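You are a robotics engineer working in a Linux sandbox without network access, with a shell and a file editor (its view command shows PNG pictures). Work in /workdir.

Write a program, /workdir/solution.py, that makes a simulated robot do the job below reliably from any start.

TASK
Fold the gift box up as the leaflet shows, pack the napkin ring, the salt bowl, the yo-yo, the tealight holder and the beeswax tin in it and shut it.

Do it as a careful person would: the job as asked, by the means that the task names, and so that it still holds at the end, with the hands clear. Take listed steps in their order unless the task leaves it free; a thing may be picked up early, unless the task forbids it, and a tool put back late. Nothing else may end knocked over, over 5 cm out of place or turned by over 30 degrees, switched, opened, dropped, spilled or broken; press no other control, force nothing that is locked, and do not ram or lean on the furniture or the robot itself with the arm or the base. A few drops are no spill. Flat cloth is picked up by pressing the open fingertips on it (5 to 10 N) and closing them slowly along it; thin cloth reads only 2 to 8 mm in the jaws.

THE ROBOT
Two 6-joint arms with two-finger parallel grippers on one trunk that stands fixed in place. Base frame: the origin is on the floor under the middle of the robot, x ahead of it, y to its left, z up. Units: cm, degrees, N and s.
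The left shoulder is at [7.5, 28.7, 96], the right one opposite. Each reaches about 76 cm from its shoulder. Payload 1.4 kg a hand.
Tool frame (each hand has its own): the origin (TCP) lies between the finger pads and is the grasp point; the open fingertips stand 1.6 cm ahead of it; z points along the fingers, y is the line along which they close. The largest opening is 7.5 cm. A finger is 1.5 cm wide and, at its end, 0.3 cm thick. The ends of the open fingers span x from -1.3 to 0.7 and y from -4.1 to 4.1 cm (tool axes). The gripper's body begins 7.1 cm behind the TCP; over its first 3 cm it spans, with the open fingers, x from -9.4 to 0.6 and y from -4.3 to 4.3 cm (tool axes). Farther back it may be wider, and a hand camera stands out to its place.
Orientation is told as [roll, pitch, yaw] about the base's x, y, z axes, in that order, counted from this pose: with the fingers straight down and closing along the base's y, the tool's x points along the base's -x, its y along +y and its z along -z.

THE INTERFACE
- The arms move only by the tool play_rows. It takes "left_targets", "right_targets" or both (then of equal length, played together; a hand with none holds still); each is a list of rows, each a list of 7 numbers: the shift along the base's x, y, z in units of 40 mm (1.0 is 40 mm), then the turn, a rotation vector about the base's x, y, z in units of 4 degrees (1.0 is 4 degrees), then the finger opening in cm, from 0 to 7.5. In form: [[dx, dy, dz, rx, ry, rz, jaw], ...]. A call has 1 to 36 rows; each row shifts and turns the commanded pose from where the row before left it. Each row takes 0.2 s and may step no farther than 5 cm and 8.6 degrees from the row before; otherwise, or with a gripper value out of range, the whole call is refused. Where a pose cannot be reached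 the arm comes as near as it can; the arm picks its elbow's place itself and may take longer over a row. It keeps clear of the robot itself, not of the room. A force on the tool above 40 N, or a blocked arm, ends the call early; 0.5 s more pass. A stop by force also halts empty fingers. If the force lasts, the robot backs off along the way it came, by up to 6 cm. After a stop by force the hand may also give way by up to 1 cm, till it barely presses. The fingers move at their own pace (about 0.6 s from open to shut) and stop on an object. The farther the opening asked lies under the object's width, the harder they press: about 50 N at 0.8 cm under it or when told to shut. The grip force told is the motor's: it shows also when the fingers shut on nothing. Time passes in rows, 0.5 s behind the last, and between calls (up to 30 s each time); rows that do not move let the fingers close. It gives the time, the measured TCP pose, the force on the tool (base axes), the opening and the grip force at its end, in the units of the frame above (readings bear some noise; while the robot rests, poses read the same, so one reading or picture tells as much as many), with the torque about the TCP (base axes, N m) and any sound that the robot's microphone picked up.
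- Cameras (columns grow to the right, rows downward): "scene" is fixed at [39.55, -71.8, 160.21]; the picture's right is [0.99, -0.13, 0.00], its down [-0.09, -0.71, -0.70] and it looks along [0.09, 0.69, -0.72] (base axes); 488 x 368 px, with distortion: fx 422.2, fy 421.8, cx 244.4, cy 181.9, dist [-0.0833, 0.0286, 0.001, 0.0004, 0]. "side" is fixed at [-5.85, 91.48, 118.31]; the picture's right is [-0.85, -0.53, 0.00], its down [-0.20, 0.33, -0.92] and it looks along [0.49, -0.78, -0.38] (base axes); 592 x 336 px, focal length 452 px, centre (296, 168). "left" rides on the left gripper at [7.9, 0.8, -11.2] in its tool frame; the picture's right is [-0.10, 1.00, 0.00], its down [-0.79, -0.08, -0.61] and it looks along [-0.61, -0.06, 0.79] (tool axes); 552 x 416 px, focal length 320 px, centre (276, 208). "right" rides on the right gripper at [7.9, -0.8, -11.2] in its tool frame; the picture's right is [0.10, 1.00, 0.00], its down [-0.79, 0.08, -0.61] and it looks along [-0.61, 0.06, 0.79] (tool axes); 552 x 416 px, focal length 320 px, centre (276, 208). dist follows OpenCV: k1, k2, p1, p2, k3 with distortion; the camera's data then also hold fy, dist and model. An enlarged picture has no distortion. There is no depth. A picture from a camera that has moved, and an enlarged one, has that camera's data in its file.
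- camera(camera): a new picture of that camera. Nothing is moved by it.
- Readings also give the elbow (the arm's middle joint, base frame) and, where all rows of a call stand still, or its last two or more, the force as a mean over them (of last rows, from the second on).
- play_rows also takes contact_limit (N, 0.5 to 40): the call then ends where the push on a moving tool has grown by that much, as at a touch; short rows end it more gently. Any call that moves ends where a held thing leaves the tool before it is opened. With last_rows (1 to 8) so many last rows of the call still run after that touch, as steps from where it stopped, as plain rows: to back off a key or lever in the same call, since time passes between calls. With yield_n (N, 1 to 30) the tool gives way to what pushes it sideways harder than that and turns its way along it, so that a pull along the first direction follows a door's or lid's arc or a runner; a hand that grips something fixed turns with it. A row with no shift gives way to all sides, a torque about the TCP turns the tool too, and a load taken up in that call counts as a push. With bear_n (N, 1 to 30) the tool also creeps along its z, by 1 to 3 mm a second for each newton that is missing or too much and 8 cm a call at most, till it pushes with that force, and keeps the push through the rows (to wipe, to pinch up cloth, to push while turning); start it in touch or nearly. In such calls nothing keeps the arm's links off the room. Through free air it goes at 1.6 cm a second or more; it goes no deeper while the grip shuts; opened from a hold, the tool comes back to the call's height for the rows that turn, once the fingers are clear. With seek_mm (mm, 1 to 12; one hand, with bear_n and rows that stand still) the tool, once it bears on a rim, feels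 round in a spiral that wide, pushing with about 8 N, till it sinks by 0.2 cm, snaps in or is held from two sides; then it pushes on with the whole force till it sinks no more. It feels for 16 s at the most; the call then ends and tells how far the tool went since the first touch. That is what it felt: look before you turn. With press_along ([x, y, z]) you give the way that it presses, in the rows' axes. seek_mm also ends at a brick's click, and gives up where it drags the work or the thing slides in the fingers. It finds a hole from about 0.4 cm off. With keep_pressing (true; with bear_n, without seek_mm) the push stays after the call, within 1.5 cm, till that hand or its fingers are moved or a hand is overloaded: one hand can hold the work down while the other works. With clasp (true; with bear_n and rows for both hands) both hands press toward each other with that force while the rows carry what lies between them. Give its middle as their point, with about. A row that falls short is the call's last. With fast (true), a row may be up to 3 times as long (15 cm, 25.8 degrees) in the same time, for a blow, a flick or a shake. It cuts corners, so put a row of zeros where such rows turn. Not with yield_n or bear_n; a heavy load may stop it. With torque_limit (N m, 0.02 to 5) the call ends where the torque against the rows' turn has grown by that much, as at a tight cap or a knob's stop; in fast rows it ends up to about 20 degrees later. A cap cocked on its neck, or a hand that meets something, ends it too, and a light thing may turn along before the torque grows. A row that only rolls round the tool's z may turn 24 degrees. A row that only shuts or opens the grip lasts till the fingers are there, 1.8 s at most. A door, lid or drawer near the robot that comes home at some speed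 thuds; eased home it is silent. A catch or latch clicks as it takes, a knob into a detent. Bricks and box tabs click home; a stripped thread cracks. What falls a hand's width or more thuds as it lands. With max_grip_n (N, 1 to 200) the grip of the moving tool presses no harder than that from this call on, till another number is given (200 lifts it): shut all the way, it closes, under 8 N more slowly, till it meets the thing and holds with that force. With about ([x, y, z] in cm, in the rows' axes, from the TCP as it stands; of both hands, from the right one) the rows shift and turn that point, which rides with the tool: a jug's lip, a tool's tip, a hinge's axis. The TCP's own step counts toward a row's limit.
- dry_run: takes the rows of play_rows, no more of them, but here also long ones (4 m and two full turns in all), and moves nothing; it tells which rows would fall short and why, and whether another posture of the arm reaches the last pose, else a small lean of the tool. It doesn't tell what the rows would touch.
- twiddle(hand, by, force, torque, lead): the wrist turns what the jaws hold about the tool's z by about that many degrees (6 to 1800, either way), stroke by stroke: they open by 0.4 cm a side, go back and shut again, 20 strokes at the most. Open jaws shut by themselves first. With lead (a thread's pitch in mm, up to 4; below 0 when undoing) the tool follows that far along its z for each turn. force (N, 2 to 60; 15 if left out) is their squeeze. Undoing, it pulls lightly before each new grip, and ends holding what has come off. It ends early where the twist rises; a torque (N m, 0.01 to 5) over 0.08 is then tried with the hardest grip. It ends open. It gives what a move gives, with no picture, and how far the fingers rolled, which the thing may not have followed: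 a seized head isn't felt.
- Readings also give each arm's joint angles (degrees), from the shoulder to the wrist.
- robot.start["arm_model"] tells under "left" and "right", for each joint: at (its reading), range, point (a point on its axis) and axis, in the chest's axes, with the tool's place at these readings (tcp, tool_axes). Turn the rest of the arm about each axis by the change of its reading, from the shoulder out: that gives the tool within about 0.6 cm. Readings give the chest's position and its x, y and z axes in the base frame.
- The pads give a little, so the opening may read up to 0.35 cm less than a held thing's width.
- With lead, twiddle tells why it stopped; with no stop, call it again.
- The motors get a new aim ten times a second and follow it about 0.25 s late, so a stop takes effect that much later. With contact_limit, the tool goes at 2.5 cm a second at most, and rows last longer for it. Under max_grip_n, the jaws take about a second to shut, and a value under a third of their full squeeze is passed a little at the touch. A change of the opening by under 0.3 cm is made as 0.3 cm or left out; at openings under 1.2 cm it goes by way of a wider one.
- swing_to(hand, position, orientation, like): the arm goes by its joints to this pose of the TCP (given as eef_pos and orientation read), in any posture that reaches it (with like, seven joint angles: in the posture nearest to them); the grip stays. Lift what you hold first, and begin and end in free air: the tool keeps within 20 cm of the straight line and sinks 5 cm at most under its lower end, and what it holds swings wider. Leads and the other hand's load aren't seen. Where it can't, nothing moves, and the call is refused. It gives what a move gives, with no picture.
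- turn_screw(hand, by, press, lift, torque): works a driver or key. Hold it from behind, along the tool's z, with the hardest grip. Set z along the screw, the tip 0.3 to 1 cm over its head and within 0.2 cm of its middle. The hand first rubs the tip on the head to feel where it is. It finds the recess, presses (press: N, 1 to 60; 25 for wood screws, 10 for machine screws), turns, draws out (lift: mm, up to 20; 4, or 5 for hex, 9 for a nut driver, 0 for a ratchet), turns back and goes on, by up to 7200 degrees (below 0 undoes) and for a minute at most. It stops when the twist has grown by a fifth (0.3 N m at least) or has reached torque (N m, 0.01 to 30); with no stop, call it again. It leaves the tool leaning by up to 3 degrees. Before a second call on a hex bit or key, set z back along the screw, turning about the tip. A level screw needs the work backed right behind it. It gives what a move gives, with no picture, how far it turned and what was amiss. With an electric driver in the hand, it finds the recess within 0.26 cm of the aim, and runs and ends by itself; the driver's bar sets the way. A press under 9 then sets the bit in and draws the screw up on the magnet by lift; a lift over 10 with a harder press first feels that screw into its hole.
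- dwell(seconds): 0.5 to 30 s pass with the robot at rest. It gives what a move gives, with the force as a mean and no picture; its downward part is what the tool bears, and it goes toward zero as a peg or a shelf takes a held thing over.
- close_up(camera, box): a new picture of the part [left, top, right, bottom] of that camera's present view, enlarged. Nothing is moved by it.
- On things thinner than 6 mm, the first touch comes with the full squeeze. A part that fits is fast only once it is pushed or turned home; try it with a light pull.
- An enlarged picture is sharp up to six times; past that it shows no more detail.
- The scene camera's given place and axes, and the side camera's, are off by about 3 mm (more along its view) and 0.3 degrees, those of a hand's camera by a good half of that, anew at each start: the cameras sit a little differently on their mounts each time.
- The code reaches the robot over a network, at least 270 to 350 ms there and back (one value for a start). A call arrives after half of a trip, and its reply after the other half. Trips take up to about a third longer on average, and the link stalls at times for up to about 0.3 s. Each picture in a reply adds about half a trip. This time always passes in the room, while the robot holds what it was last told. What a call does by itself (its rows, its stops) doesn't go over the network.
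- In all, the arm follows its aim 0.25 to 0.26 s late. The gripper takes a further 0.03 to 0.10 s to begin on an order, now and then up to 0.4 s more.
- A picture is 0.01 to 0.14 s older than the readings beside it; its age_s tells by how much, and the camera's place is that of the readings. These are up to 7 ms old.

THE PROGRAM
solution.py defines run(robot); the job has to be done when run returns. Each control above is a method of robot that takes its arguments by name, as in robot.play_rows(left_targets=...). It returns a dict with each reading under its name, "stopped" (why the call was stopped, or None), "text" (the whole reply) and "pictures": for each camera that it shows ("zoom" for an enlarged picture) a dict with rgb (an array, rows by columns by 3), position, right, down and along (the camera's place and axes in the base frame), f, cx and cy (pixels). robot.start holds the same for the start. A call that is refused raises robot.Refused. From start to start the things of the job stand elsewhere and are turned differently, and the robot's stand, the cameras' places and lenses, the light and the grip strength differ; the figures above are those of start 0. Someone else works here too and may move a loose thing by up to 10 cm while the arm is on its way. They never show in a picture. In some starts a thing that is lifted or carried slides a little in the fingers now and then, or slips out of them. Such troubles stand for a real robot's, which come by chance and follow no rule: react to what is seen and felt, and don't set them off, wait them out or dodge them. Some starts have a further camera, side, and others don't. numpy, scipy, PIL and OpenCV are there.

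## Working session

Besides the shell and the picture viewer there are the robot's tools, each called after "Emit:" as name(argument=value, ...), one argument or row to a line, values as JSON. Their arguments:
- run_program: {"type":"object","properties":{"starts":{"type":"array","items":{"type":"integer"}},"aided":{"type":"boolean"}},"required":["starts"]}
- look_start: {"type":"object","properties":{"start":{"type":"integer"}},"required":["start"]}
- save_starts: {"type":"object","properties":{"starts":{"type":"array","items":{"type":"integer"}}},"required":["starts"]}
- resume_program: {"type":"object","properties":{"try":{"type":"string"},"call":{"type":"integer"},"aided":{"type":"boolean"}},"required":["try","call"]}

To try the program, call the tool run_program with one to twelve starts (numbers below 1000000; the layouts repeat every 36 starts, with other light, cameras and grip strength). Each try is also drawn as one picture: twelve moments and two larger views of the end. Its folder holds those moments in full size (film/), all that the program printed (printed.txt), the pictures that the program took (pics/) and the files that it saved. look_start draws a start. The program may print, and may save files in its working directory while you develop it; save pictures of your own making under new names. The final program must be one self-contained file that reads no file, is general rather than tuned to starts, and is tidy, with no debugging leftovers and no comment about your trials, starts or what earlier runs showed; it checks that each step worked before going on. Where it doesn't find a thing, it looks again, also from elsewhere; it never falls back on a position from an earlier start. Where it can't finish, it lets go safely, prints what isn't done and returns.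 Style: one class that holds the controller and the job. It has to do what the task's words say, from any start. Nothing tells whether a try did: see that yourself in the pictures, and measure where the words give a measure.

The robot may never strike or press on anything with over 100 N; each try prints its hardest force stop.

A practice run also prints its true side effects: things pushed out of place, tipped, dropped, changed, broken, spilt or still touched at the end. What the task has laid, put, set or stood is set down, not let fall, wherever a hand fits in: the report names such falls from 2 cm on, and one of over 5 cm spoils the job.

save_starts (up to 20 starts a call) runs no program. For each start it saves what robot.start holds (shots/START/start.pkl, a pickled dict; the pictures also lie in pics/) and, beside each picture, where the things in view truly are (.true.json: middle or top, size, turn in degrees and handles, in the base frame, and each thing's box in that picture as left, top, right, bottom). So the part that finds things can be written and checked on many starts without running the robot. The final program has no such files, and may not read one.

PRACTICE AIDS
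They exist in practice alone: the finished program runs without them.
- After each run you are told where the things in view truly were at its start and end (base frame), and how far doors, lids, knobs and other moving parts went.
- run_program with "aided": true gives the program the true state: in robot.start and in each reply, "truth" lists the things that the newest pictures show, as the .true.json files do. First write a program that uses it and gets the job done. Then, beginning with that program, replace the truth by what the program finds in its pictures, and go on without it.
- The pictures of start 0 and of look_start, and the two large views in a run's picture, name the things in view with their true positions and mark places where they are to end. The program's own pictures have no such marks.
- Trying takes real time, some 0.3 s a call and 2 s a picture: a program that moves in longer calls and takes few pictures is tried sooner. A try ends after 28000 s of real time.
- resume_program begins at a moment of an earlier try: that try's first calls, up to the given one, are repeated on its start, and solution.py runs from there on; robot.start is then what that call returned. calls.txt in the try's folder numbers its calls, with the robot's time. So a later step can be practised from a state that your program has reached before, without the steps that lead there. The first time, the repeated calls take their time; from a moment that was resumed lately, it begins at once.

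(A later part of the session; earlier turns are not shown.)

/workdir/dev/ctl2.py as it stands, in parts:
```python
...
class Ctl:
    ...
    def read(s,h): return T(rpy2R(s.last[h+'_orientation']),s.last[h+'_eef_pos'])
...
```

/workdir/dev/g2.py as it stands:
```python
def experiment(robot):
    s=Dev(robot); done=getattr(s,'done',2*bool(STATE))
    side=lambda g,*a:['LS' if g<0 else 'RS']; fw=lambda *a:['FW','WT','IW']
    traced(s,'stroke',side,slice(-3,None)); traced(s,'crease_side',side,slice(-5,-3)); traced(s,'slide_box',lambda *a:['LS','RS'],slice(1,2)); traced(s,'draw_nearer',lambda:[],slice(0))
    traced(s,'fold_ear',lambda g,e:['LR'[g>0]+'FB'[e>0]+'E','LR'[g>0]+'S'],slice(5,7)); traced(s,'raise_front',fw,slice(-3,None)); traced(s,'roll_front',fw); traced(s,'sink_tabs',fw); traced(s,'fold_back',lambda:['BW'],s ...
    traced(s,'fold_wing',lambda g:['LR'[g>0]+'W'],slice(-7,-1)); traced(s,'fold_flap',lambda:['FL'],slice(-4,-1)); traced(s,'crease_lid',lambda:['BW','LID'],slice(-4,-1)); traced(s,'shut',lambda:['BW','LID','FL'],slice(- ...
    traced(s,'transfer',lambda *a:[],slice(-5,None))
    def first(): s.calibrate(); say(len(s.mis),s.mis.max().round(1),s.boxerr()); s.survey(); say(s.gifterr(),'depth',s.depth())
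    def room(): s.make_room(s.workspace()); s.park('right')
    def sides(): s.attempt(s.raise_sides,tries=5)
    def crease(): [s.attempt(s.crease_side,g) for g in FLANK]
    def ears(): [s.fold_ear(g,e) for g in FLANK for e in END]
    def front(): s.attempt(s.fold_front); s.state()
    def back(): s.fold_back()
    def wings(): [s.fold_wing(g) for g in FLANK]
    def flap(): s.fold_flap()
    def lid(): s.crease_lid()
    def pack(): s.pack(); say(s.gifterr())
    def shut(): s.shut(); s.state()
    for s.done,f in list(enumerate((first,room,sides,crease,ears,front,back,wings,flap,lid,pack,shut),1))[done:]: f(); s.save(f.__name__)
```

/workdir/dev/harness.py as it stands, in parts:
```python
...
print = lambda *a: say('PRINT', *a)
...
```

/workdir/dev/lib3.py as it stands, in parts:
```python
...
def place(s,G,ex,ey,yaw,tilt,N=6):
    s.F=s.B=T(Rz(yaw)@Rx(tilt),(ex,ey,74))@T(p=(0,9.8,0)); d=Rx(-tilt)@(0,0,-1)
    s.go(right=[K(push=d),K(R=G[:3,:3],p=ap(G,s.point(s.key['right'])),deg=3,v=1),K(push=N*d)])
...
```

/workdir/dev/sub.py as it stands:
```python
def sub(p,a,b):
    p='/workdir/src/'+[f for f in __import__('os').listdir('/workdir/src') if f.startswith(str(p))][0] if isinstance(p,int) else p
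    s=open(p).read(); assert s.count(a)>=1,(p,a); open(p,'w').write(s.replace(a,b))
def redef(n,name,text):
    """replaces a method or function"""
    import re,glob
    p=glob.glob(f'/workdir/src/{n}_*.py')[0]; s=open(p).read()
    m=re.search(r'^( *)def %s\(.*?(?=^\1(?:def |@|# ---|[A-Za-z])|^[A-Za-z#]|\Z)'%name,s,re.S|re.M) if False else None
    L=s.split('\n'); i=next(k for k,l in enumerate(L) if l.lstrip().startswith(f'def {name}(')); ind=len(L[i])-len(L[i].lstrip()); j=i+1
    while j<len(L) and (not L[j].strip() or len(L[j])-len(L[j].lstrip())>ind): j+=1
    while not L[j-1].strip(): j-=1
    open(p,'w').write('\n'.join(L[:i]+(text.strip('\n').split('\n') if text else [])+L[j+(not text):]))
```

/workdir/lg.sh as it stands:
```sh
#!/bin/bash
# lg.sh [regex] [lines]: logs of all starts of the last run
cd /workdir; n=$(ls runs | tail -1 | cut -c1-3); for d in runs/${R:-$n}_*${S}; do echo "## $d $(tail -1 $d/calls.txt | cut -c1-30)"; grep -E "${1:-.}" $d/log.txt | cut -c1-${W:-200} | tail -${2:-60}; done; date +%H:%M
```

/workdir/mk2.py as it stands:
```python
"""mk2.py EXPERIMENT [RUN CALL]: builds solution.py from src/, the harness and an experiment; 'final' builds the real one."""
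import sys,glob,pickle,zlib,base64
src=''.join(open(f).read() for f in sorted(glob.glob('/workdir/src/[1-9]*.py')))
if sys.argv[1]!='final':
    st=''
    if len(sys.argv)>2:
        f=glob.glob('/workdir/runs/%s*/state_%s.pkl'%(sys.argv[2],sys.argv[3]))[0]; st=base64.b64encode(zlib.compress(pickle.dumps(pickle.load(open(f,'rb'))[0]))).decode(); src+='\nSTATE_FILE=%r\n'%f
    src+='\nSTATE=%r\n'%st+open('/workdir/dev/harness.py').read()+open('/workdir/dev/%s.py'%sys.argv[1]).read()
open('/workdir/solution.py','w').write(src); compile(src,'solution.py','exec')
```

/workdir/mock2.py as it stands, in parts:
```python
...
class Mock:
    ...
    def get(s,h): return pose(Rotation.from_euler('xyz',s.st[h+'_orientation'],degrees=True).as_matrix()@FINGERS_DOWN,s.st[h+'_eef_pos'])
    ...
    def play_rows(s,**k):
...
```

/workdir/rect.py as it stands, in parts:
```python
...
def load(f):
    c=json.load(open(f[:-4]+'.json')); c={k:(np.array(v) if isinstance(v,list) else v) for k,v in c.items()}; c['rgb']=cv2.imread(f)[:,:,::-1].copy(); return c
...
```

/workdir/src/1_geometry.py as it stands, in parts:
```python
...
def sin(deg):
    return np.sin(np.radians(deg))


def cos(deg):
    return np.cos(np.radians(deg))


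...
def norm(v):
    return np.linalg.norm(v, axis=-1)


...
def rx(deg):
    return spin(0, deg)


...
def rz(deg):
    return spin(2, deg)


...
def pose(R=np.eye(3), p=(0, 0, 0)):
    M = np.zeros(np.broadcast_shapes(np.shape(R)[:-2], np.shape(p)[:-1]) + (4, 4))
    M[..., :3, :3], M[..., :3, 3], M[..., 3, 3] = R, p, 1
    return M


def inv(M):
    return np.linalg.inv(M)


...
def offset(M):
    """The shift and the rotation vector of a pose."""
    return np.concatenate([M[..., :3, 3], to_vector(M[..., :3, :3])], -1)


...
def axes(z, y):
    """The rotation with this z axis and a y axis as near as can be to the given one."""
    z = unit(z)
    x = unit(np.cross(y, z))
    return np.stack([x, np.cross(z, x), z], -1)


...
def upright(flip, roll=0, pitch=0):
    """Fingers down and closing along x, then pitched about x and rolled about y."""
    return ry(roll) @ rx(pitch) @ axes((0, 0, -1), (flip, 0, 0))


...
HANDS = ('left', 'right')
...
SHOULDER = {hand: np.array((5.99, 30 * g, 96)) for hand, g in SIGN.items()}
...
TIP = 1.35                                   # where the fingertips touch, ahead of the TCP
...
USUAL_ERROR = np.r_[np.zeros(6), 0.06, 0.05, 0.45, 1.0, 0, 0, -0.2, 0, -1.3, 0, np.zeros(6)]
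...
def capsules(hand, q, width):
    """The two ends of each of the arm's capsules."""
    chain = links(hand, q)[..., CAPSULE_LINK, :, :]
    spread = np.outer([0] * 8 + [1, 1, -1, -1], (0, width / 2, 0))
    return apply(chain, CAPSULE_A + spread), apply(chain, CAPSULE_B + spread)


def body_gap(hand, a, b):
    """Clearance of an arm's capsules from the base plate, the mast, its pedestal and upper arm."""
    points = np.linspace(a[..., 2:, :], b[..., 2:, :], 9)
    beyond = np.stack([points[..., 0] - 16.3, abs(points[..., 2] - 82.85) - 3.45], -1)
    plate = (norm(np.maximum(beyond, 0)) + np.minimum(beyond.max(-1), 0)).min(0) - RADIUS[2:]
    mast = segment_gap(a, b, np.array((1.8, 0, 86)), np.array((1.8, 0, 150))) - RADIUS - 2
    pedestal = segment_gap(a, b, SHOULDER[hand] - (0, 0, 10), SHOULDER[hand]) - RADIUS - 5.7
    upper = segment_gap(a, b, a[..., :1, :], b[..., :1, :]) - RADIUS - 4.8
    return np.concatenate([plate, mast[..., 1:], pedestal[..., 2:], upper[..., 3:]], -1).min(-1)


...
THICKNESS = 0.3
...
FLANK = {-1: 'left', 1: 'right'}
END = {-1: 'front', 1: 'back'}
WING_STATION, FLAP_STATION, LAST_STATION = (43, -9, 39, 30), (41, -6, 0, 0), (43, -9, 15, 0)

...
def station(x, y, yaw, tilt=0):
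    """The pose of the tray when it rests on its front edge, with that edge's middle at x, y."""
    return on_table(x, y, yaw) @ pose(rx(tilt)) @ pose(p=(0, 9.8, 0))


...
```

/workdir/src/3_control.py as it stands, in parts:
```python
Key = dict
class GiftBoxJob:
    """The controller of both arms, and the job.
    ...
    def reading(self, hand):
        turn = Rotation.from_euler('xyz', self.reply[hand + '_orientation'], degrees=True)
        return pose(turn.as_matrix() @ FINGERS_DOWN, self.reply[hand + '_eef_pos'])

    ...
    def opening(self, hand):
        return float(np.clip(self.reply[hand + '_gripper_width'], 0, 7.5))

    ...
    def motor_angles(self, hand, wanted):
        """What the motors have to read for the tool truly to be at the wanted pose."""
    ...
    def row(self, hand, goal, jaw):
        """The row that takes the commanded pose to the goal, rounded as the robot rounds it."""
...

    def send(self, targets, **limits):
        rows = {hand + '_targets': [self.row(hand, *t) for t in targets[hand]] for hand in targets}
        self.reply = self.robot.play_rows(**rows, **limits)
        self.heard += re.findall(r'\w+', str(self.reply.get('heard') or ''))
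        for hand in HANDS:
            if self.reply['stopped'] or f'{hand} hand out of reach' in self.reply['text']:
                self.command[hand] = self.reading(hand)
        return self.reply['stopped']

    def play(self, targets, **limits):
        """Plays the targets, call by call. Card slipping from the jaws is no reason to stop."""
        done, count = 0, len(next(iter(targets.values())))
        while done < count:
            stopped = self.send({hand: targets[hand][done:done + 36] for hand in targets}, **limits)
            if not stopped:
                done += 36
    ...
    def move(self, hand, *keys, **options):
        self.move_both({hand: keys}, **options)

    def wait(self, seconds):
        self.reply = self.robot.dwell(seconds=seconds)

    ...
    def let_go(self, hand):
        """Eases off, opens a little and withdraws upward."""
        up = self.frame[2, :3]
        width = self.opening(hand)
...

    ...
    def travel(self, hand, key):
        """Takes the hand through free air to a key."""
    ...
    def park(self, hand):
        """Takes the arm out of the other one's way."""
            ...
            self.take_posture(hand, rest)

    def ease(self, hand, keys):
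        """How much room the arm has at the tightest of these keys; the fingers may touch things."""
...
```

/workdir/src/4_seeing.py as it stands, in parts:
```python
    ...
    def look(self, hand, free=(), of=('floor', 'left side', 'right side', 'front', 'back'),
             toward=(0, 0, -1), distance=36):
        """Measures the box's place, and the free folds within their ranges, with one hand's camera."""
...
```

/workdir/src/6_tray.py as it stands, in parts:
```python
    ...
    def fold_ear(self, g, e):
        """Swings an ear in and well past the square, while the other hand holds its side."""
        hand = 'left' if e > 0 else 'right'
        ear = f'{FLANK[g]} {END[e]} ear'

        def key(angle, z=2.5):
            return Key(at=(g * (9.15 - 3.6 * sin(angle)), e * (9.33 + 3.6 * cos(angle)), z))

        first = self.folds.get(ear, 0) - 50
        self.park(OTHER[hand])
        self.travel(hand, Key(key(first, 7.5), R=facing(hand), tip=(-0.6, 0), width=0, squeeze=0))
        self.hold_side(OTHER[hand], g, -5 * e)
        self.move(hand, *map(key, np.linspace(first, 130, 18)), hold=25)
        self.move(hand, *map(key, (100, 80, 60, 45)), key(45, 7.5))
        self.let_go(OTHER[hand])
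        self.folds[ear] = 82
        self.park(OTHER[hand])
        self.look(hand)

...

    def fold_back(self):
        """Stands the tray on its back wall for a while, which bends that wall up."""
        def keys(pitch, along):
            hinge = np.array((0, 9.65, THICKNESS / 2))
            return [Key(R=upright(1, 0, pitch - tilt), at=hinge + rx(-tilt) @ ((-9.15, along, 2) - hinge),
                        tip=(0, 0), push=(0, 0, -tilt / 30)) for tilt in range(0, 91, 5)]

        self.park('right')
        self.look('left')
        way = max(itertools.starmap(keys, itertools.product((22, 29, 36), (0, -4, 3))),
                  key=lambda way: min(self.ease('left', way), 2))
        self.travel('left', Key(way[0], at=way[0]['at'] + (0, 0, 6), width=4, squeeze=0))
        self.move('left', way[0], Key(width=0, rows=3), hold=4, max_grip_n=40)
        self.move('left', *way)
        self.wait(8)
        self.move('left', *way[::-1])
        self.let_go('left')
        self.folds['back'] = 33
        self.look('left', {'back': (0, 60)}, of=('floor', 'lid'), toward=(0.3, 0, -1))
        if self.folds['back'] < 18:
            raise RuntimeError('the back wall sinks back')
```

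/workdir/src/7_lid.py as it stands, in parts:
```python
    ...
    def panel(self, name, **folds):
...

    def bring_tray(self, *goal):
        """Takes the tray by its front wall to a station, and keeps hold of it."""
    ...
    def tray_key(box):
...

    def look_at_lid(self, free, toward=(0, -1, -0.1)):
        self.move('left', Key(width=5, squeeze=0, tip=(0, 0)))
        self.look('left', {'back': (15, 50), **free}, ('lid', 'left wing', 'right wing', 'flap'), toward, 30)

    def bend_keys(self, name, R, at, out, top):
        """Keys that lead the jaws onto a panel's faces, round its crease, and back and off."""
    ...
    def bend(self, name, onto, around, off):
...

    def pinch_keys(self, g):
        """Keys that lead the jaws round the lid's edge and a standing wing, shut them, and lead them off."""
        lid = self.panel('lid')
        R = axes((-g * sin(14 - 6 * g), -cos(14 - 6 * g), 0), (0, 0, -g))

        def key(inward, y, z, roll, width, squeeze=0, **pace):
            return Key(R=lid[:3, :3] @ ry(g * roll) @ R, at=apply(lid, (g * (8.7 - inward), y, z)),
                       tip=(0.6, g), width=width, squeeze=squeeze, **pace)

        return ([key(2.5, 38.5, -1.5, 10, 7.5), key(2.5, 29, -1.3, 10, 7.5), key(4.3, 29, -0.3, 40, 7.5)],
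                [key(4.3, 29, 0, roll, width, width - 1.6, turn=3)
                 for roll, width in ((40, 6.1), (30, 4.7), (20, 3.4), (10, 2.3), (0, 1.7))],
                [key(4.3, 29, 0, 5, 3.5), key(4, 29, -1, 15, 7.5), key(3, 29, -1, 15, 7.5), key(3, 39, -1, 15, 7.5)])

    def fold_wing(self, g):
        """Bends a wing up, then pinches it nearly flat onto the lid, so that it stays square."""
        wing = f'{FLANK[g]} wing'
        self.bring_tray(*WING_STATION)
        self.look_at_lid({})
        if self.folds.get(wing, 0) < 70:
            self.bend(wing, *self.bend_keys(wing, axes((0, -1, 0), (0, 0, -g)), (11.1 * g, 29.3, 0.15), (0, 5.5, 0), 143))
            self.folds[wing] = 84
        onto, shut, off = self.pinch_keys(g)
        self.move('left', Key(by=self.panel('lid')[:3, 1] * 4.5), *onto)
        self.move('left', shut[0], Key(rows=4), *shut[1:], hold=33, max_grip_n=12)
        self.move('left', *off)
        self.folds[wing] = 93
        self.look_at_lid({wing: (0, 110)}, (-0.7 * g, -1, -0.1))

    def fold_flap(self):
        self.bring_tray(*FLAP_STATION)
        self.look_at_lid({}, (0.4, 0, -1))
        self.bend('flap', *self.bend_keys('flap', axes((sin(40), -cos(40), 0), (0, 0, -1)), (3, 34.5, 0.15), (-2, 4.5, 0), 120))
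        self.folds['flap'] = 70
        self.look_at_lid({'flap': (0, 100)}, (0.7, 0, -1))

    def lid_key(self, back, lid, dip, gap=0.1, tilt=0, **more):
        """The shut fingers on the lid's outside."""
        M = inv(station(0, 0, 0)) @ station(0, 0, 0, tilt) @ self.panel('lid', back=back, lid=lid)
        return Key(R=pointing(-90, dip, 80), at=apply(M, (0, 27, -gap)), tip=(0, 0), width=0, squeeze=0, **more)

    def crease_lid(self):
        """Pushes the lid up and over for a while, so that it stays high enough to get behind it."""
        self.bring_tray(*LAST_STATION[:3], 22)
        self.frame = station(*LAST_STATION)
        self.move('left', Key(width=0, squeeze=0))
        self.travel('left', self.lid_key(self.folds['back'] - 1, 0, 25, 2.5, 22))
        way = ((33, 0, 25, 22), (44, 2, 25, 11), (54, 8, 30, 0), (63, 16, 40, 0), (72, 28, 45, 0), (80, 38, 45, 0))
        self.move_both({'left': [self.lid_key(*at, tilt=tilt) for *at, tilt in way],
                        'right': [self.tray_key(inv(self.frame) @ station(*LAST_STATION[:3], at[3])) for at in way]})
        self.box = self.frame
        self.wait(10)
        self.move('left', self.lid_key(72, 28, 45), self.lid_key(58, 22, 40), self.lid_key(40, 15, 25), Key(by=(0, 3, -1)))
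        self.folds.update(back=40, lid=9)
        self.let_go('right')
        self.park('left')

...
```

```bash
cd /workdir && cat dev/load.py; ls /tmp/mock/state_*; cat > /tmp/t.py <<'E'
import os,glob,pickle
os.chdir('/tmp/mock')
exec(''.join(open(f).read() for f in sorted(glob.glob('/workdir/src/[1-8]*.py'))))
np.set_printoptions(precision=1,suppress=True,linewidth=200)
d,r=pickle.load(open('state_299.pkl','rb')); s=GiftBoxJob.__new__(GiftBoxJob); s.__dict__.update(d); s.reply=r
s.frame=s.box=station(*WING_STATION); print(s.folds['back'], s.error['left'][:6])
for g in FLANK:
    ks=sum(s.bend_keys(f'{FLANK[g]} wing', axes((0, -1, 0), (0, 0, -g)), (11.1 * g, 29.3, 0.15), (0, 5.5, 0), 143),[])+sum(s.pinch_keys(g),[])
    aims=list(itertools.accumulate(ks,s.resolve,initial=s.aim['left']))[1:]
    q,m=s.motor_angles('left',np.array([a['pose'] for a in aims]))
    for i in (0,1,12,21,30,43,44,45,46,51,55): print(g,i,q[i],m[i].round(1))
E
python3 /tmp/t.py
```

```text
import pickle,json,glob,time,sys
exec(''.join(open(f).read() for f in sorted(glob.glob('/workdir/src/[1-8]*.py'))))
np.set_printoptions(precision=2,suppress=True,linewidth=200)
class Saved:
    Refused=KeyError
    def __init__(s,n): s.start=pickle.load(open(f'/workdir/shots/{n%36}/start.pkl','rb'))
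    def camera(s,camera): return s.start
def truth(n): return {t['name']:t for f in glob.glob(f'/workdir/shots/{n%36}/pics/*.true.json') for t in json.load(open(f))['things']}
def show(ims,cols):
    ims=[np.clip(i,0,255).astype(np.uint8) for i in ims]; ims+=[ims[0]*0]*(-len(ims)%cols)
    cv2.imwrite('/workdir/pics/m.png',np.vstack([np.hstack(ims[i:i+cols]) for i in range(0,len(ims),cols)])[...,::-1])
NAMES=('napkin ring','salt bowl','yo-yo','tealight holder','beeswax tin')

_h=open('/workdir/dev/harness.py').read(); exec(_h[_h.index('TRUE ='):_h.index('class Spy')])
def loadview(f):
    v=pickle.load(open(f,'rb')); raw=cv2.imdecode(v['raw'],1); v['raw']=raw; v['rgb']=cv2.GaussianBlur(raw.astype(np.float32),(0,0),0.7)
    v['clear']=np.unpackbits(v['clear'])[:raw.shape[0]*raw.shape[1]].reshape(raw.shape[:2]).astype(np.float32)
    if 'tan' in v:
        w=np.array((1,0,-v['table'][0]/v['table'][2]),np.float32); v['card']=np.clip(2.5*(v['rgb']@w)/(v['tan']@w)-0.4,0,1)
    return v
def views(run,*ns): return [loadview(f) for f in sorted(glob.glob(f'/workdir/runs/{run}/view_*.pkl')) if not ns or int(f[-7:-4]) in ns]
def job(run,call,n=0):
    d,r=pickle.load(open(glob.glob(f'/workdir/runs/{run}/state_{call}.pkl')[0],'rb')); s=GiftBoxJob(Saved(n)); s.__dict__.update(d); s.reply=r; return s
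/tmp/mock/state_102.pkl
/tmp/mock/state_107.pkl
/tmp/mock/state_108.pkl
/tmp/mock/state_112.pkl
/tmp/mock/state_118.pkl
/tmp/mock/state_124.pkl
/tmp/mock/state_126.pkl
/tmp/mock/state_127.pkl
/tmp/mock/state_131.pkl
/tmp/mock/state_139.pkl
/tmp/mock/state_149.pkl
/tmp/mock/state_163.pkl
/tmp/mock/state_166.pkl
/tmp/mock/state_169.pkl
/tmp/mock/state_173.pkl
/tmp/mock/state_174.pkl
/tmp/mock/state_177.pkl
/tmp/mock/state_187.pkl
/tmp/mock/state_189.pkl
/tmp/mock/state_190.pkl
/tmp/mock/state_195.pkl
/tmp/mock/state_197.pkl
/tmp/mock/state_204.pkl
/tmp/mock/state_218.pkl
/tmp/mock/state_233.pkl
/tmp/mock/state_241.pkl
/tmp/mock/state_242.pkl
/tmp/mock/state_243.pkl
/tmp/mock/state_249.pkl
/tmp/mock/state_253.pkl
/tmp/mock/state_254.pkl
/tmp/mock/state_256.pkl
/tmp/mock/state_257.pkl
/tmp/mock/state_265.pkl
/tmp/mock/state_266.pkl
/tmp/mock/state_268.pkl
/tmp/mock/state_274.pkl
/tmp/mock/state_276.pkl
/tmp/mock/state_281.pkl
/tmp/mock/state_282.pkl
/tmp/mock/state_285.pkl
/tmp/mock/state_287.pkl
/tmp/mock/state_288.pkl
/tmp/mock/state_292.pkl
/tmp/mock/state_293.pkl
/tmp/mock/state_298.pkl
/tmp/mock/state_299.pkl
/tmp/mock/state_53.pkl
/tmp/mock/state_54.pkl
/tmp/mock/state_75.pkl
/tmp/mock/state_77.pkl
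/tmp/mock/state_78.pkl
/tmp/mock/state_79.pkl
/tmp/mock/state_80.pkl
/tmp/mock/state_82.pkl
/tmp/mock/state_84.pkl
32.99104563911344 [-0.1 -0.3  0.6 -0.5  0.4  3.6]
-1 0 [ 83.  -17.7 102.7  71.5 103.2 -64.4] 16.5
-1 1 [ 79.8 -15.7 112.9  58.6 101.9 -67.4] 29.4
-1 12 [ 70.7  -8.6 102.3  60.4  98.  -28.1] 27.6
-1 21 [ 58.8  -8.  100.2  60.8  92.8   8.8] 27.2
-1 30 [ 48.  -14.  107.9  59.1  87.9  46.8] 28.9
-1 43 [62.1 -9.4 89.7 73.1 94.3  2.3] 14.9
-1 44 [ 87.9 -12.2  95.6  84.  123.3 -65.7] 4.0
-1 45 [ 82.   -8.4 112.3  59.8 121.8 -72.5] 28.2
-1 46 [  82.5  -22.7  128.9   45.7  122.7 -106.6] 11.4
-1 51 [ 77.  -10.  113.2  61.2 119.1 -66.8] 26.8
-1 55 [ 88.1 -14.   96.5  83.1 124.1 -71.2] 4.9
1 0 [ 2.3 -4.1 91.8 74.  69.5 40.9] 14.0
1 1 [  6.1  -2.7 102.   61.1  70.7  44.7] 26.9
1 12 [15.1  1.4 92.9 63.3 73.9  5.9] 24.7
1 21 [ 25.3  -1.8  94.5  62.6  78.  -32.2] 25.4
1 30 [ 32.9 -11.1 105.6  59.7  81.2 -72.8] 28.3
1 43 [ 20.9  -1.8  82.8  75.3  76.2 -26.8] 12.7
1 44 [ 3.3 -3.4 83.8 86.1 63.2 49.9] 1.9
1 45 [ 10.   -1.8 102.2  62.9  64.9  57. ] 25.1
1 46 [  8.4 -10.1 113.3  56.3  63.4  87. ] 31.0
1 51 [ 13.4  -5.4 105.9  62.7  66.7  50.3] 25.3
1 55 [ 3.  -4.3 83.8 86.4 62.8 54.9] 1.6
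```

```bash
cd /workdir && rm /tmp/mock/state_* /tmp/mock/view_*; python3 - <<'E'
exec(open('/workdir/dev/sub.py').read())
sub(1,"    return np.concatenate([plate, mast[..., 1:], pedestal[..., 2:], upper[..., 3:]], -1).min(-1)","    overhead = norm((a - SHOULDER[hand])[..., 3:4, :2]) - 6\n    return np.concatenate([plate, mast[..., 1:], pedestal[..., 2:], upper[..., 3:], overhead], -1).min(-1)")
sub(1,'"""Clearance of an arm\'s capsules from the base plate, the mast, its pedestal and upper arm."""','"""Clearance of an arm\'s capsules from the robot\'s body, and of its wrist from the shoulder\'s axis."""')
sub(7,"toward=(0, -1, -0.1)","toward=(0, -0.8, -1)")
sub(7,"{wing: (0, 110)}, (-0.7 * g, -1, -0.1))","{wing: (0, 110)})")
E
python3 mk2.py g2 080 255 && N=40 G='TIGHT|rror|mock|PRINT|==' python3 mock2.py 34
```

```text
== front call 288 t 937 cpu 3
== back call 299 t 977 cpu 4
TIGHT left joint 0.3 [ 75.  -7.  81.  88. 109. -35.] body/table/leaflet/arm [ 0.2 14.6 25.4 13.6] ['fold_wing', 'move', 'mb', 'move_both']
TIGHT left joint 4.8 [ 88. -14.  96.  83. 124. -71.] body/table/leaflet/arm [ 0.4 14.6 24.  14.1] ['fold_wing', 'move', 'mb', 'move_both']
TIGHT left joint 4.8 [ 88. -14.  96.  83. 124. -71.] body/table/leaflet/arm [ 0.4 14.6 29.8 21.2] ['look_at_lid', 'move', 'mb', 'move_both']
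TIGHT left joint 0.6 [14.  0. 73. 87. 71.  1.] body/table/leaflet/arm [ 7.6 14.6 13.2 24.6] ['fold_wing', 'move', 'mb', 'move_both']
== wings call 340 t 1142 cpu 6
== flap call 353 t 1194 cpu 8
== lid call 362 t 1227 cpu 8
== pack call 414 t 1351 cpu 13
== shut call 426 t 1400 cpu 13
mock 34 calls 171 time 1400
```

```bash
cd /workdir && cat > /tmp/t.py <<'E'
import os,glob,pickle
os.chdir('/tmp/mock')
exec(''.join(open(f).read() for f in sorted(glob.glob('/workdir/src/[1-8]*.py'))))
np.set_printoptions(precision=1,suppress=True,linewidth=200)
d,r=pickle.load(open('state_299.pkl','rb')); s=GiftBoxJob.__new__(GiftBoxJob); s.__dict__.update(d); s.reply=r
s.error={h:USUAL_ERROR for h in HANDS}; s.frame=np.eye(4); P=[]
print(s.backdrop[::11][::2,:2].T)
for b in (28,33):
  s.folds['back']=b
  for g in FLANK:
    ks=sum(s.bend_keys(f'{FLANK[g]} wing', axes((0, -1, 0), (0, 0, -g)), (11.1 * g, 29.3, 0.15), (0, 5.5, 0), 143),[])+[Key(by=s.panel('lid')[:3,1]*1.5)]+sum(s.pinch_keys(g),[])
    aims=list(itertools.accumulate(ks,s.resolve,initial=s.aim['left']))[1:]
    P+=[a['pose'] for a in aims[:42:4]+aims[42:]]
P=np.array(P); G=pose(rz(90)@upright(1),(0,-9.3,0.8+TIP)); out=[]
for st in itertools.product(range(39,48,2),range(-15,-4,2),range(30,55,3),(18,22,26,30,34)):
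    B=station(*st); q,m=s.motor_angles('left',B@P); bg=body_gap('left',*capsules('left',q,5)).min(); q2,m2=s.motor_angles('right',B@G)
    out.append((min(m.min()/4,bg,m2/4),m.min(),bg,m2,*st))
out=np.array(sorted(out)[::-1]); print(out[:8]); print(out[(out[:,4]<=43)&(out[:,5]>=-11)][:8]); print(out[(out[:,4]<=43)&(out[:,5]>=-9)][:4])
E
python3 /tmp/t.py
```

```text
[[ 88.5  88.   88.   88.   88.   88.   88.   88.5  57.   57.   57.   57.   57.   57.   57.   57.   57.5  57.5  87.   87.5  87.5  88.   88.   88. ]
 [-29.  -25.  -21.  -17.  -13.   -9.   -5.   -1.    3.    7.   11.   15.   19.   23.   27.   31.   35.   39.   43.   47.   51.   55.   59.   63. ]]
[[  2.1  11.3   2.1  17.3  47.  -11.   39.   18. ]
 [  2.    8.1   2.5  17.8  45.   -7.   39.   22. ]
 [  2.    8.1   2.1  28.   43.   -9.   36.   22. ]
 [  2.    9.1   2.   12.9  47.  -11.   39.   22. ]
 [  1.9   7.8   3.5   8.8  47.   -9.   39.   22. ]
 [  1.9   9.4   1.9  14.9  47.   -9.   39.   18. ]
 [  1.9   7.4   2.8  23.1  45.  -11.   36.   22. ]
 [  1.8   9.3   1.8  25.9  45.  -11.   36.   18. ]]
[[  2.    8.1   2.1  28.   43.   -9.   36.   22. ]
 [  1.4   5.8   1.9  30.7  43.  -11.   33.   22. ]
 [  1.2   4.8   1.2  33.3  41.  -11.   33.   26. ]
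 [  1.2   4.7   2.2  25.5  43.   -9.   36.   26. ]
 [  1.1   8.5   1.1  35.3  41.  -11.   33.   22. ]
 [  0.9   3.6   1.1  22.   43.   -7.   39.   26. ]
 [  0.9   3.6   3.4  28.4  43.  -11.   33.   26. ]
 [  0.8   3.2   0.9  41.3  39.  -11.   30.   22. ]]
[[ 2.   8.1  2.1 28.  43.  -9.  36.  22. ]
 [ 1.2  4.7  2.2 25.5 43.  -9.  36.  26. ]
 [ 0.9  3.6  1.1 22.  43.  -7.  39.  26. ]
 [ 0.5  2.1  0.8 34.9 41.  -9.  33.  22. ]]
```

```bash
cd /workdir && python3 - <<'E'
exec(open('/workdir/dev/sub.py').read())
sub(1,"(43, -9, 39, 30)","(43, -9, 36, 22)")
sub(7,"[:3, 1] * 4.5)","[:3, 1] * 2.5)")
E
python3 mk2.py g2 080 255 && N=40 G='TIGHT|rror|mock|PRINT' python3 mock2.py 34
```

```text
mock 34 calls 170 time 1397
```

Emit:
resume_program(
  try="080_start34",
  call=255,
  aided=true,
)

```text
start 34: the program ran to its end; ended at 1408 s after 172 calls; force stops 0; side effects: gift box lid is still touched; picture: runs/084_start34/film.png
truly, at the start (base frame, cm): gift box middle [30.5, 22.1, 74.1], turned 14.0 degrees; napkin ring middle [19.9, 2.6, 75.2], turned 120.0 degrees; gift box inside top [30.5, 22.2, 74.3], turned 14.0 degrees; salt bowl middle [23.5, -9.3, 75.2], turned 3.0 degrees; yo-yo middle [32.8, -10.8, 75.2], turned 165.0 degrees; tealight holder middle [46.5, -9.6, 75.2], turned -17.0 degrees; beeswax tin middle [43.3, -22.1, 75.0], turned -99.0 degrees; gift box front wall middle [33.4, 10.3, 74.1], turned to -0.0 degrees (shut 90.0, open 0.0); gift box wall top middle [34.1, 7.6, 74.1], turned to -0.0 degrees (shut 90.0, open 0.0); gift box inner wall middle [34.8, 4.9, 74.1], turned to 0.0 degrees (shut 90.0, open 0.0); gift box left front ear middle [22.2, 7.4, 74.1], turned to -0.0 degrees (shut 90.0, open 0.0); gift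 box right front ear middle [44.7, 13.0, 74.1], turned to -0.0 degrees (shut 90.0, open 0.0); gift box left side middle [19.2, 19.2, 74.1], turned to 0.0 degrees (shut 90.0, open 0.0); gift box right side middle [41.8, 24.9, 74.1], turned to 0.0 degrees (shut 90.0, open 0.0); gift box back wall middle [27.6, 33.8, 74.1], turned to -0.0 degrees (shut 90.0, open 0.0); gift box left back ear middle [16.3, 31.0, 74.1], turned to 0.0 degrees (shut 90.0, open 0.0)
truly, at the end (base frame, cm): gift box middle [41.8, -2.4, 74.1], turned 13.0 degrees; napkin ring middle [41.4, -2.3, 75.5], turned 105.0 degrees; gift box inside top [41.8, -2.2, 74.3], turned 13.0 degrees; salt bowl middle [37.9, -7.5, 75.5], turned -30.0 degrees; yo-yo middle [44.6, 3.0, 75.5], turned 178.0 degrees; tealight holder middle [35.8, 0.9, 75.5], turned 14.0 degrees; beeswax tin middle [46.7, -5.5, 75.3], turned -87.0 degrees; gift box lid middle [40.5, 3.3, 86.1], turned to 57.3 degrees (shut 90.0, open 0.0); gift box wall top middle [44.0, -11.5, 79.1], turned to 84.8 degrees (shut 90.0, open 0.0); gift box lid flap middle [42.2, -3.9, 93.3], turned to 56.5 degrees (shut 90.0, open 0.0); gift box front wall middle [44.1, -11.8, 76.6], turned to 89.4 degrees (shut 90.0, open 0.0); gift box inner wall middle [43.9, -11.1, 76.7], turned to 94.3 degrees (shut 90.0, open 0.0); gift box left front ear middle [37.9, -12.9, 76.7], turned to 89.6 degrees (shut 90.0, open 0.0); gift box right front ear middle [50.1, -10.0, 76.7], turned to 89.6 degrees (shut 90.0, open 0.0); gift box left lid wing middle [30.2, 0.6, 86.3], turned to 4.4 degrees (shut 90.0, open 0.0); gift box right lid wing middle [49.5, 3.7, 85.2], turned to 83.7 degrees (shut 90.0, open 0.0)
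truly, parts that move: gift box front wall turns from 90 (shut) to 0 (open) degrees: -0 at the start, -0 to 91 on the way, 89.4 at the end; gift box wall top turns from 90 (shut) to 0 (open) degrees: -0 at the start, -0 to 96.2 on the way, 84.8 at the end; gift box inner wall turns from 90 (shut) to 0 (open) degrees: 0 at the start, 0 to 109.3 on the way, 94.3 at the end; gift box left front ear turns from 90 (shut) to 0 (open) degrees: -0 at the start, -0 to 100.5 on the way, 89.6 at the end; gift box right front ear turns from 90 (shut) to 0 (open) degrees: -0 at the start, -0 to 95.5 on the way, 89.6 at the end; gift box left side turns from 90 (shut) to 0 (open) degrees: 0 at the start, 0 to 91.5 on the way, 88.8 at the end; gift box right side turns from 90 (shut) to 0 (open) degrees: 0 at the start, 0 to 90 on the way, 89 at the end; gift box back wall turns from 90 (shut) to 0 (open) degrees: -0 at the start, -0.6 to 75 on the way, 39.8 at the end
```

```bash
cd /workdir && ./lg.sh
```

```text
## runs/084_start34 427 1408.0 s play_rows
 look 258 r 0.84 (35.4,7.9,-0) err-0.5,0.0,0.0 
raise_front 1/0/-0w0.0F3 23/11/9w0.2F20 91/34/11w6.0F10
roll_front 90/96/58w3.0F6 89/94/66w2.5F2 90/70/105w1.3F4 90/71/109w0.8F2
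sink_tabs 90/72/108w0.9F24 90/72/108w0.9F25 90/73/106w3.0F2
   > 277 heard: click, click
sink_tabs 90/80/100w0.9F28 90/82/99w0.9F25 90/81/98w3.0F3
 look 288 r 0.97 (35.9,7.8,0) err-0.2,-0.2,0.1 
 err-0.2,-0.2,0.1 FW=89 IW=90 LBE=80 LFE=90 LS=90 RFE=90 RS=89 WT=89
== front call 288 t 948 cpu 3
 look 292 l 0.84 (36.0,7.8,-0) err-0.1,-0.2,-0.0 
 look 300 l 0.81 (36.0,8.6,0) err-0.1,-0.1,0.1 BW=19/20
fold_back -1w0.2F7 75w0.2F10 28w0.2F7 20w3.2F1
== back call 300 t 999 cpu 4
 look 304 r 0.91 (36.0,8.6,-0) err-0.2,-0.1,-0.3 
 look 310 l 0.93 (37.5,-1.8,36) err-0.3,-0.1,-0.3 BW=18/20
   > 313 left hand out of reach, approached as far as the arm can: row 15 (row 15: the arm would meet the robot's body; short by 0.2 cm and
   > 314 left hand out of reach, approached as far as the arm can: row 1 (row 1: the arm would meet the robot's body; short by 2.9 cm and 8
   > 315 left hand out of reach, approached as far as the arm can: row 1 (row 1: the arm would meet the robot's body; short by 2.9 cm and 8
   > 316 left hand out of reach, approached as far as the arm can: row 1 (row 1: the arm would meet the robot's body; short by 4.9 cm and 8
   > resync left
 look 323 l 0.97 (38.1,-1.4,35) err0.0,-0.1,0.2 BW=21/20 LW=14/14
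fold_wing -1 65w0.2F2 65w0.2F2 40w2.5F2 14w1.9F0 14w7.5F1 14w5.1F1
 look 328 l 0.96 (37.9,-1.7,35) err-0.2,-0.1,-0.1 BW=22/20
 look 340 l 0.99 (37.3,-1.7,38) err-0.1,-0.1,-0.0 BW=22/20 RW=83/83
fold_wing 1 141w0.2F1 83w2.5F2 83w7.5F1 130w3.4F1 83w7.5F1 83w5.1F1
== wings call 340 t 1146 cpu 7
 look 345 l 0.96 (41.0,3.6,1) err-0.2,-0.3,-0.1 BW=22/20
 look 353 l 0.83 (41.0,3.6,1) err-0.3,-0.2,0.1 BW=22/20 FL=68/70
fold_flap 119w0.2F2 70w2.5F1 70w5.0F1
== flap call 353 t 1191 cpu 8
crease_lid ?/23w0.0F3 ?/9w0.0F1 ?/9w3.8F2
== lid call 362 t 1231 cpu 8
 look 364 r 0.80 (40.2,0.1,15) err-0.5,-0.1,-0.3 
transfer right napkin ring 0.6 7 w4.4F1 w4.4F1 w4.4F3 w4.3F2 w5.2F1
transfer right tealight holder 0.6 7 w5.3F1 w5.3F1 w5.3F3 w5.3F1 w6.1F2
transfer right salt bowl 0.6 7 w5.0F2 w5.0F3 w5.0F2 w5.0F1 w5.9F2
transfer right yo-yo 0.6 7 w5.1F0 w5.1F2 w5.1F1 w5.1F1 w5.9F3
transfer right beeswax tin 0.6 7 w4.9F1 w4.9F3 w4.9F5 w4.9F0 w5.7F5
napk:-0.3,0.0 teal:-0.0,0.0,-0 salt:-0.3,-0.2 yo-y:0.1,-0.0 bees:-0.0,-0.0
== pack call 414 t 1361 cpu 13
 look 416 r 0.98 (40.6,-0.0,16) err-0.2,-0.2,0.3 BW=39/40 LID=10/9
 look 423 r 0.86 (40.6,-1.0,16) err-0.5,-0.3,-0.4 
shut ?/69/70w0.0F2 ?/76/117w0.0F8 ?/75/71w0.1F3 ?/87/48w0.0F6 ?/57/56w0.0F2
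 err-1.0,1.7,2.6 FL=56 FW=89 IW=94 LFE=90 LID=57 LW=4 RFE=90 RW=84 WT=85
== shut call 427 t 1408 cpu 14
16:35
```

```bash
cd /workdir && cat > /tmp/e.py <<'E'
exec(open('/workdir/dev/sub.py').read())
redef(3,'send','''
    def send(self, targets, **limits):
        """Makes one call; tells why it was stopped or fell short, if it did."""
        rows = {hand + '_targets': [self.row(hand, *t) for t in targets[hand]] for hand in targets}
        self.reply = self.robot.play_rows(**rows, **limits)
        self.heard += re.findall(r'\\w+', str(self.reply.get('heard') or ''))
        trouble = self.reply['stopped']
        for hand in HANDS:
            if self.reply['stopped'] or f'{hand} hand out of reach' in self.reply['text']:
                short = offset(inv(self.command[hand]) @ self.reading(hand))
                self.command[hand] = self.reading(hand)
                if norm(short[:3]) > 2.5 or norm(short[3:]) > 10:
                    trouble = trouble or f'the {hand} hand falls short'
        return trouble
''')
redef(6,'fold_back','''
    def fold_back(self):
        """Stands the tray on its back wall for a while, which bends that wall up."""
        def keys(pitch, along):
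            hinge = np.array((0, 9.65, THICKNESS / 2))
            return [Key(R=upright(1, 0, pitch - tilt), at=hinge + rx(-tilt) @ ((-9.15, along, 2.2) - hinge),
                        tip=(0, 0), push=np.array((0, 0.2, -1)) * np.interp(tilt, (0, 60, 90), (0, 3, 14)))
                    for tilt in range(0, 96, 5)]

        self.park('right')
        self.look('left')
        way = max(itertools.starmap(keys, itertools.product((36, 30, 42), (3, 1))),
                  key=lambda way: min(self.ease('left', way), 1.5))
        self.travel('left', Key(way[0], at=way[0]['at'] + (0, 0, 6), width=4, squeeze=0))
        self.move('left', way[0], Key(width=0, rows=3), hold=4, max_grip_n=50)
        self.move('left', *way)
        self.wait(8)
        self.move('left', *way[::-1])
        self.let_go('left')
        self.folds['back'] = 33
        self.look('left', {'back': (0, 60)}, of=('floor', 'lid'), toward=(0.3, 0, -1))
        if self.folds['back'] < 18:
            raise RuntimeError('the back wall sinks back')
''')
redef(7,'look_at_lid','''
    def best_station(self, keys, *ranges):
        """The station, out of these ranges, at which the left arm has most room for the keys."""
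        def merit(place):
            self.frame = self.box = station(*place)
            return min(self.ease('left', keys), self.ease('right', [self.tray_key(np.eye(4))]), 3) - place[3] / 60

        box = self.box
        best = max(itertools.product(*ranges), key=merit)
        self.frame = self.box = box
        return best

    def look_at_lid(self, name, toward):
        self.move('left', Key(width=5, squeeze=0, tip=(0, 0)))
        self.look('left', {'back': (15, 50), name: (0, 110)}, ('lid', 'left wing', 'right wing', 'flap'), toward, 30)
        return self.folds[name]
''')
redef(7,'fold_wing','''
    def fold_wing(self, g):
        """Bends a wing up, then pinches it nearly flat onto the lid, until it stays square."""
        wing = f'{FLANK[g]} wing'

        def bending():
            return self.bend_keys(wing, axes((0, -1, 0), (0, 0, -g)), (11.1 * g, 29.3, 0.15), (0, 5.5, 0), 143)

        keys = sum(bending(), [])[::3] + sum(self.pinch_keys(g, 1.6), [])
        self.bring_tray(*self.best_station(keys, (43, 41), (-9, -6), (36, 28, 20), range(8, 39, 6)))
        for gap in (None, 1.6, 1.3, 1.0, 0.8):
            angle = self.look_at_lid(wing, (0, -0.8, -1))
            if angle > 90.5:
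                return
            if angle < 72:
                self.bend(wing, *bending())
                self.folds[wing] = 84
            else:
                onto, shut, off = self.pinch_keys(g, gap or 1.6)
                self.travel('left', onto[0])
                self.move('left', *onto[1:], shut[0], Key(rows=4), *shut[1:3], max_grip_n=14)
                self.move('left', *shut[3:], hold=30, max_grip_n=28 if self.opening('left') < 4.6 else 14)
                self.move('left', *off)
                self.folds[wing] = 93
        if self.look_at_lid(wing, (0, -0.8, -1)) < 88:
            raise RuntimeError(f'the {wing} springs back')
''')
sub(7,"def pinch_keys(self, g):","def pinch_keys(self, g, gap):")
sub(7,"width - 1.6, turn=3)","width - gap, turn=3)")
sub(7,"(0, 1.7))],","(0, gap + 0.1))],")
redef(7,'fold_flap','''
    def fold_flap(self):
        """Bends the flap well past the square."""
        def bending():
            return self.bend_keys('flap', axes((sin(40), -cos(40), 0), (0, 0, -1)), (3, 34.5, 0.15), (-2, 4.5, 0), 120)

        self.bring_tray(*self.best_station(sum(bending(), [])[::3], (41, 43), (-6, -9), (0, 6), (0, 6, 12)))
        for _ in range(3):
            if self.look_at_lid('flap', (0.6, 0, -1)) > 60:
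                return
            self.bend('flap', *bending())
            self.folds['flap'] = 70
        raise RuntimeError('the flap springs back')
''')
sub(1,"WING_STATION, FLAP_STATION, LAST_STATION = (43, -9, 36, 22), (41, -6, 0, 0), (43, -9, 15, 0)","LAST_STATION = (43, -9, 15)                  # where the box is packed and shut")
sub(6,"station(*WING_STATION)","station(43, -9, 36)")
sub(7,"self.bring_tray(*LAST_STATION[:3], 22)","tilt = max(55 - self.folds['back'], 12)\n        self.bring_tray(*LAST_STATION, tilt)")
sub(7,"self.folds['back'] - 1, 0, 25, 2.5, 22))","self.folds['back'] - 1, 0, 25, 2.5, tilt))")
sub(7,"way = ((33, 0, 25, 22),","way = ((55 - tilt, 0, 25, tilt),")
sub(7,"*LAST_STATION[:3], at[3]","*LAST_STATION, at[3]")
E
python3 /tmp/e.py; sed -i "s/\['LR'\[g>0\]+'W'\],slice(-7,-1))/['LR'[g>0]+'W'],slice(-6,-2))/" dev/g2.py; python3 mk2.py g2 084 288 && N=40 G='TIGHT|rror|mock|PRINT|==' python3 mock2.py 34
```

```text
== back call 300 t 989 cpu 1
== wings call 347 t 1157 cpu 6
== flap call 360 t 1201 cpu 7
== lid call 369 t 1233 cpu 8
== pack call 421 t 1358 cpu 12
== shut call 433 t 1407 cpu 13
mock 34 calls 145 time 1407
```

Emit:
resume_program(
  try="084_start34",
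  call=288,
  aided=true,
)

```text
start 34: the program ran to its end; ended at 1474 s after 150 calls; force stops 0; side effects: gift box lid is still touched; picture: runs/085_start34/film.png
truly, at the start (base frame, cm): gift box middle [30.5, 22.1, 74.1], turned 14.0 degrees; napkin ring middle [19.9, 2.6, 75.2], turned 120.0 degrees; gift box inside top [30.5, 22.2, 74.3], turned 14.0 degrees; salt bowl middle [23.5, -9.3, 75.2], turned 3.0 degrees; yo-yo middle [32.8, -10.8, 75.2], turned 165.0 degrees; tealight holder middle [46.5, -9.6, 75.2], turned -17.0 degrees; beeswax tin middle [43.3, -22.1, 75.0], turned -99.0 degrees; gift box front wall middle [33.4, 10.3, 74.1], turned to -0.0 degrees (shut 90.0, open 0.0); gift box wall top middle [34.1, 7.6, 74.1], turned to -0.0 degrees (shut 90.0, open 0.0); gift box inner wall middle [34.8, 4.9, 74.1], turned to 0.0 degrees (shut 90.0, open 0.0); gift box left front ear middle [22.2, 7.4, 74.1], turned to -0.0 degrees (shut 90.0, open 0.0); gift box right front ear middle [44.7, 13.0, 74.1], turned to -0.0 degrees (shut 90.0, open 0.0); gift box left side middle [19.2, 19.2, 74.1], turned to 0.0 degrees (shut 90.0, open 0.0); gift box right side middle [41.8, 24.9, 74.1], turned to 0.0 degrees (shut 90.0, open 0.0); gift box back wall middle [27.6, 33.8, 74.1], turned to -0.0 degrees (shut 90.0, open 0.0); gift box left back ear middle [16.3, 31.0, 74.1], turned to 0.0 degrees (shut 90.0, open 0.0)
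truly, at the end (base frame, cm): gift box middle [41.8, -2.4, 74.1], turned 14.0 degrees; napkin ring middle [41.3, -2.3, 75.5], turned 105.0 degrees; gift box inside top [41.7, -2.2, 74.3], turned 14.0 degrees; salt bowl middle [37.9, -7.6, 75.5], turned -31.0 degrees; yo-yo middle [44.7, 2.9, 75.5], turned 178.0 degrees; tealight holder middle [35.7, 1.0, 75.5], turned 14.0 degrees; beeswax tin middle [46.8, -5.6, 75.3], turned -87.0 degrees; gift box lid middle [40.4, 3.3, 86.1], turned to 57.4 degrees (shut 90.0, open 0.0); gift box wall top middle [44.0, -11.4, 79.1], turned to 83.3 degrees (shut 90.0, open 0.0); gift box lid flap middle [42.2, -4.0, 93.2], turned to 56.1 degrees (shut 90.0, open 0.0); gift box front wall middle [44.1, -11.8, 76.6], turned to 89.5 degrees (shut 90.0, open 0.0); gift box inner wall middle [43.9, -11.1, 76.7], turned to 95.8 degrees (shut 90.0, open 0.0); gift box left lid wing middle [32.5, -0.4, 85.2], turned to 94.9 degrees (shut 90.0, open 0.0); gift box left front ear middle [37.9, -12.9, 76.6], turned to 89.6 degrees (shut 90.0, open 0.0); gift box right front ear middle [50.1, -10.0, 76.7], turned to 89.6 degrees (shut 90.0, open 0.0); gift box right lid wing middle [49.1, 3.6, 85.2], turned to 94.2 degrees (shut 90.0, open 0.0)
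truly, parts that move: gift box front wall turns from 90 (shut) to 0 (open) degrees: -0 at the start, -0 to 91 on the way, 89.5 at the end; gift box wall top turns from 90 (shut) to 0 (open) degrees: -0 at the start, -0 to 96.2 on the way, 83.3 at the end; gift box inner wall turns from 90 (shut) to 0 (open) degrees: 0 at the start, 0 to 109.3 on the way, 95.8 at the end; gift box left front ear turns from 90 (shut) to 0 (open) degrees: -0 at the start, -0 to 100.5 on the way, 89.6 at the end; gift box right front ear turns from 90 (shut) to 0 (open) degrees: -0 at the start, -0 to 95.5 on the way, 89.6 at the end; gift box left side turns from 90 (shut) to 0 (open) degrees: 0 at the start, 0 to 91 on the way, 90 at the end; gift box right side turns from 90 (shut) to 0 (open) degrees: 0 at the start, 0 to 90 on the way, 89 at the end; gift box back wall turns from 90 (shut) to 0 (open) degrees: -0 at the start, -0.2 to 75.2 on the way, 39.5 at the end
```

```bash
cd /workdir && ./lg.sh
```

```text
## runs/085_start34 438 1474.2 s play_rows
 look 292 l 0.81 (35.9,7.8,-0) err-0.1,-0.2,-0.1 
 look 300 l 0.79 (35.3,8.2,-0) err-0.1,-0.0,0.5 BW=23/23
fold_back -0w0.2F10 75w0.2F26 28w0.2F11 23w3.2F1
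== back call 300 t 999 cpu 2
 look 304 r 0.91 (35.1,8.1,-1) err-0.2,-0.2,0.1 
 look 310 l 0.96 (37.8,-1.9,36) err-0.2,-0.1,0.1 BW=21/23 LW=-0/0
 look 319 l 0.96 (37.9,-1.9,37) err0.1,-0.2,0.3 BW=21/23 LW=80/82
 look 329 l 0.96 (38.1,-1.7,37) err0.3,-0.1,0.3 BW=20/23 LW=93/95
fold_wing -1 82w7.5F1 152w2.3F1 159w1.7F1 95w7.5F2
 look 334 l 0.97 (38.1,-1.9,36) err-0.1,-0.1,0.2 BW=19/23 RW=1/0
 look 342 l 0.82!LS 0.90 (37.3,-1.4,36) err-0.4,0.6,-0.0 BW=20/23 RW=82/82
   > 345 stopped in row 9 (left hand): the held thing left the tool; the commanded pose is now the measured one
 look 351 l 0.93 (37.9,-1.9,36) err-0.2,-0.3,-0.2 BW=20/23 RW=94/94
fold_wing 1 82w7.5F2 121w4.3F4 158w1.8F1 94w7.5F3
== wings call 351 t 1206 cpu 8
 look 356 l 0.89 (40.1,0.5,7) err-0.3,-0.2,-0.1 BW=19/23 FL=-2/-4
 look 364 l 0.91 (40.1,0.6,7) err-0.3,-0.2,0.0 BW=19/23 FL=69/70
fold_flap 120w0.2F3 70w2.5F2 70w5.0F1
== flap call 364 t 1253 cpu 10
crease_lid ?/22w0.0F2 ?/8w0.0F2 ?/8w3.9F2
== lid call 373 t 1294 cpu 10
 look 375 r 0.67 (40.1,0.0,15) err-0.6,-0.1,-0.6 
transfer right napkin ring 0.6 7 w4.3F2 w4.3F7 w4.3F2 w4.3F3 w5.2F2
transfer right tealight holder 0.6 7 w5.3F2 w5.3F3 w5.3F1 w5.3F2 w6.1F1
transfer right salt bowl 0.6 7 w5.0F1 w5.0F7 w5.0F1 w5.0F3 w5.9F2
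transfer right yo-yo 0.6 7 w5.1F4 w5.1F1 w5.1F2 w5.1F2 w5.9F2
transfer right beeswax tin 0.6 7 w4.9F2 w4.9F4 w4.9F3 w4.9F1 w5.7F1
napk:-0.1,-0.0 teal:-0.1,0.0,-0 salt:-0.3,-0.1 yo-y:-0.1,0.1 bees:-0.1,-0.1
== pack call 425 t 1427 cpu 15
 look 427 r 0.91 (40.6,-0.1,15) err-0.2,-0.2,-0.3 BW=39/40 LID=9/8
 look 434 r 0.84 (40.6,-0.9,15) err-0.5,-0.3,-0.6 
shut ?/68/70w0.0F3 ?/76/116w0.0F5 ?/80/70w0.0F1 ?/89/37w0.0F7 ?/57/56w0.0F2
 err-0.7,1.7,1.4 FL=56 FW=90 IW=96 LFE=90 LID=57 LW=95 RFE=90 RW=94 WT=83
== shut call 438 t 1474 cpu 16
17:09
```

```bash
cd /workdir && cat > /tmp/e.py <<'E'
exec(open('/workdir/dev/sub.py').read())
sub(6,"np.linspace(first, 130, 18)","np.linspace(first, 150, 20)")
sub(6,"(100, 80, 60, 45)","(125, 100, 80, 60, 45)")
sub(6,"g, -5 * e)","g, -6.5 * e)")
sub(6,"self.folds[ear] = 82","self.folds[ear] = 90")
E
python3 /tmp/e.py; python3 mk2.py g2 080 203 && N=40 G='TIGHT|rror|mock|PRINT' python3 mock2.py 34
```

```text
mock 34 calls 230 time 1390
```

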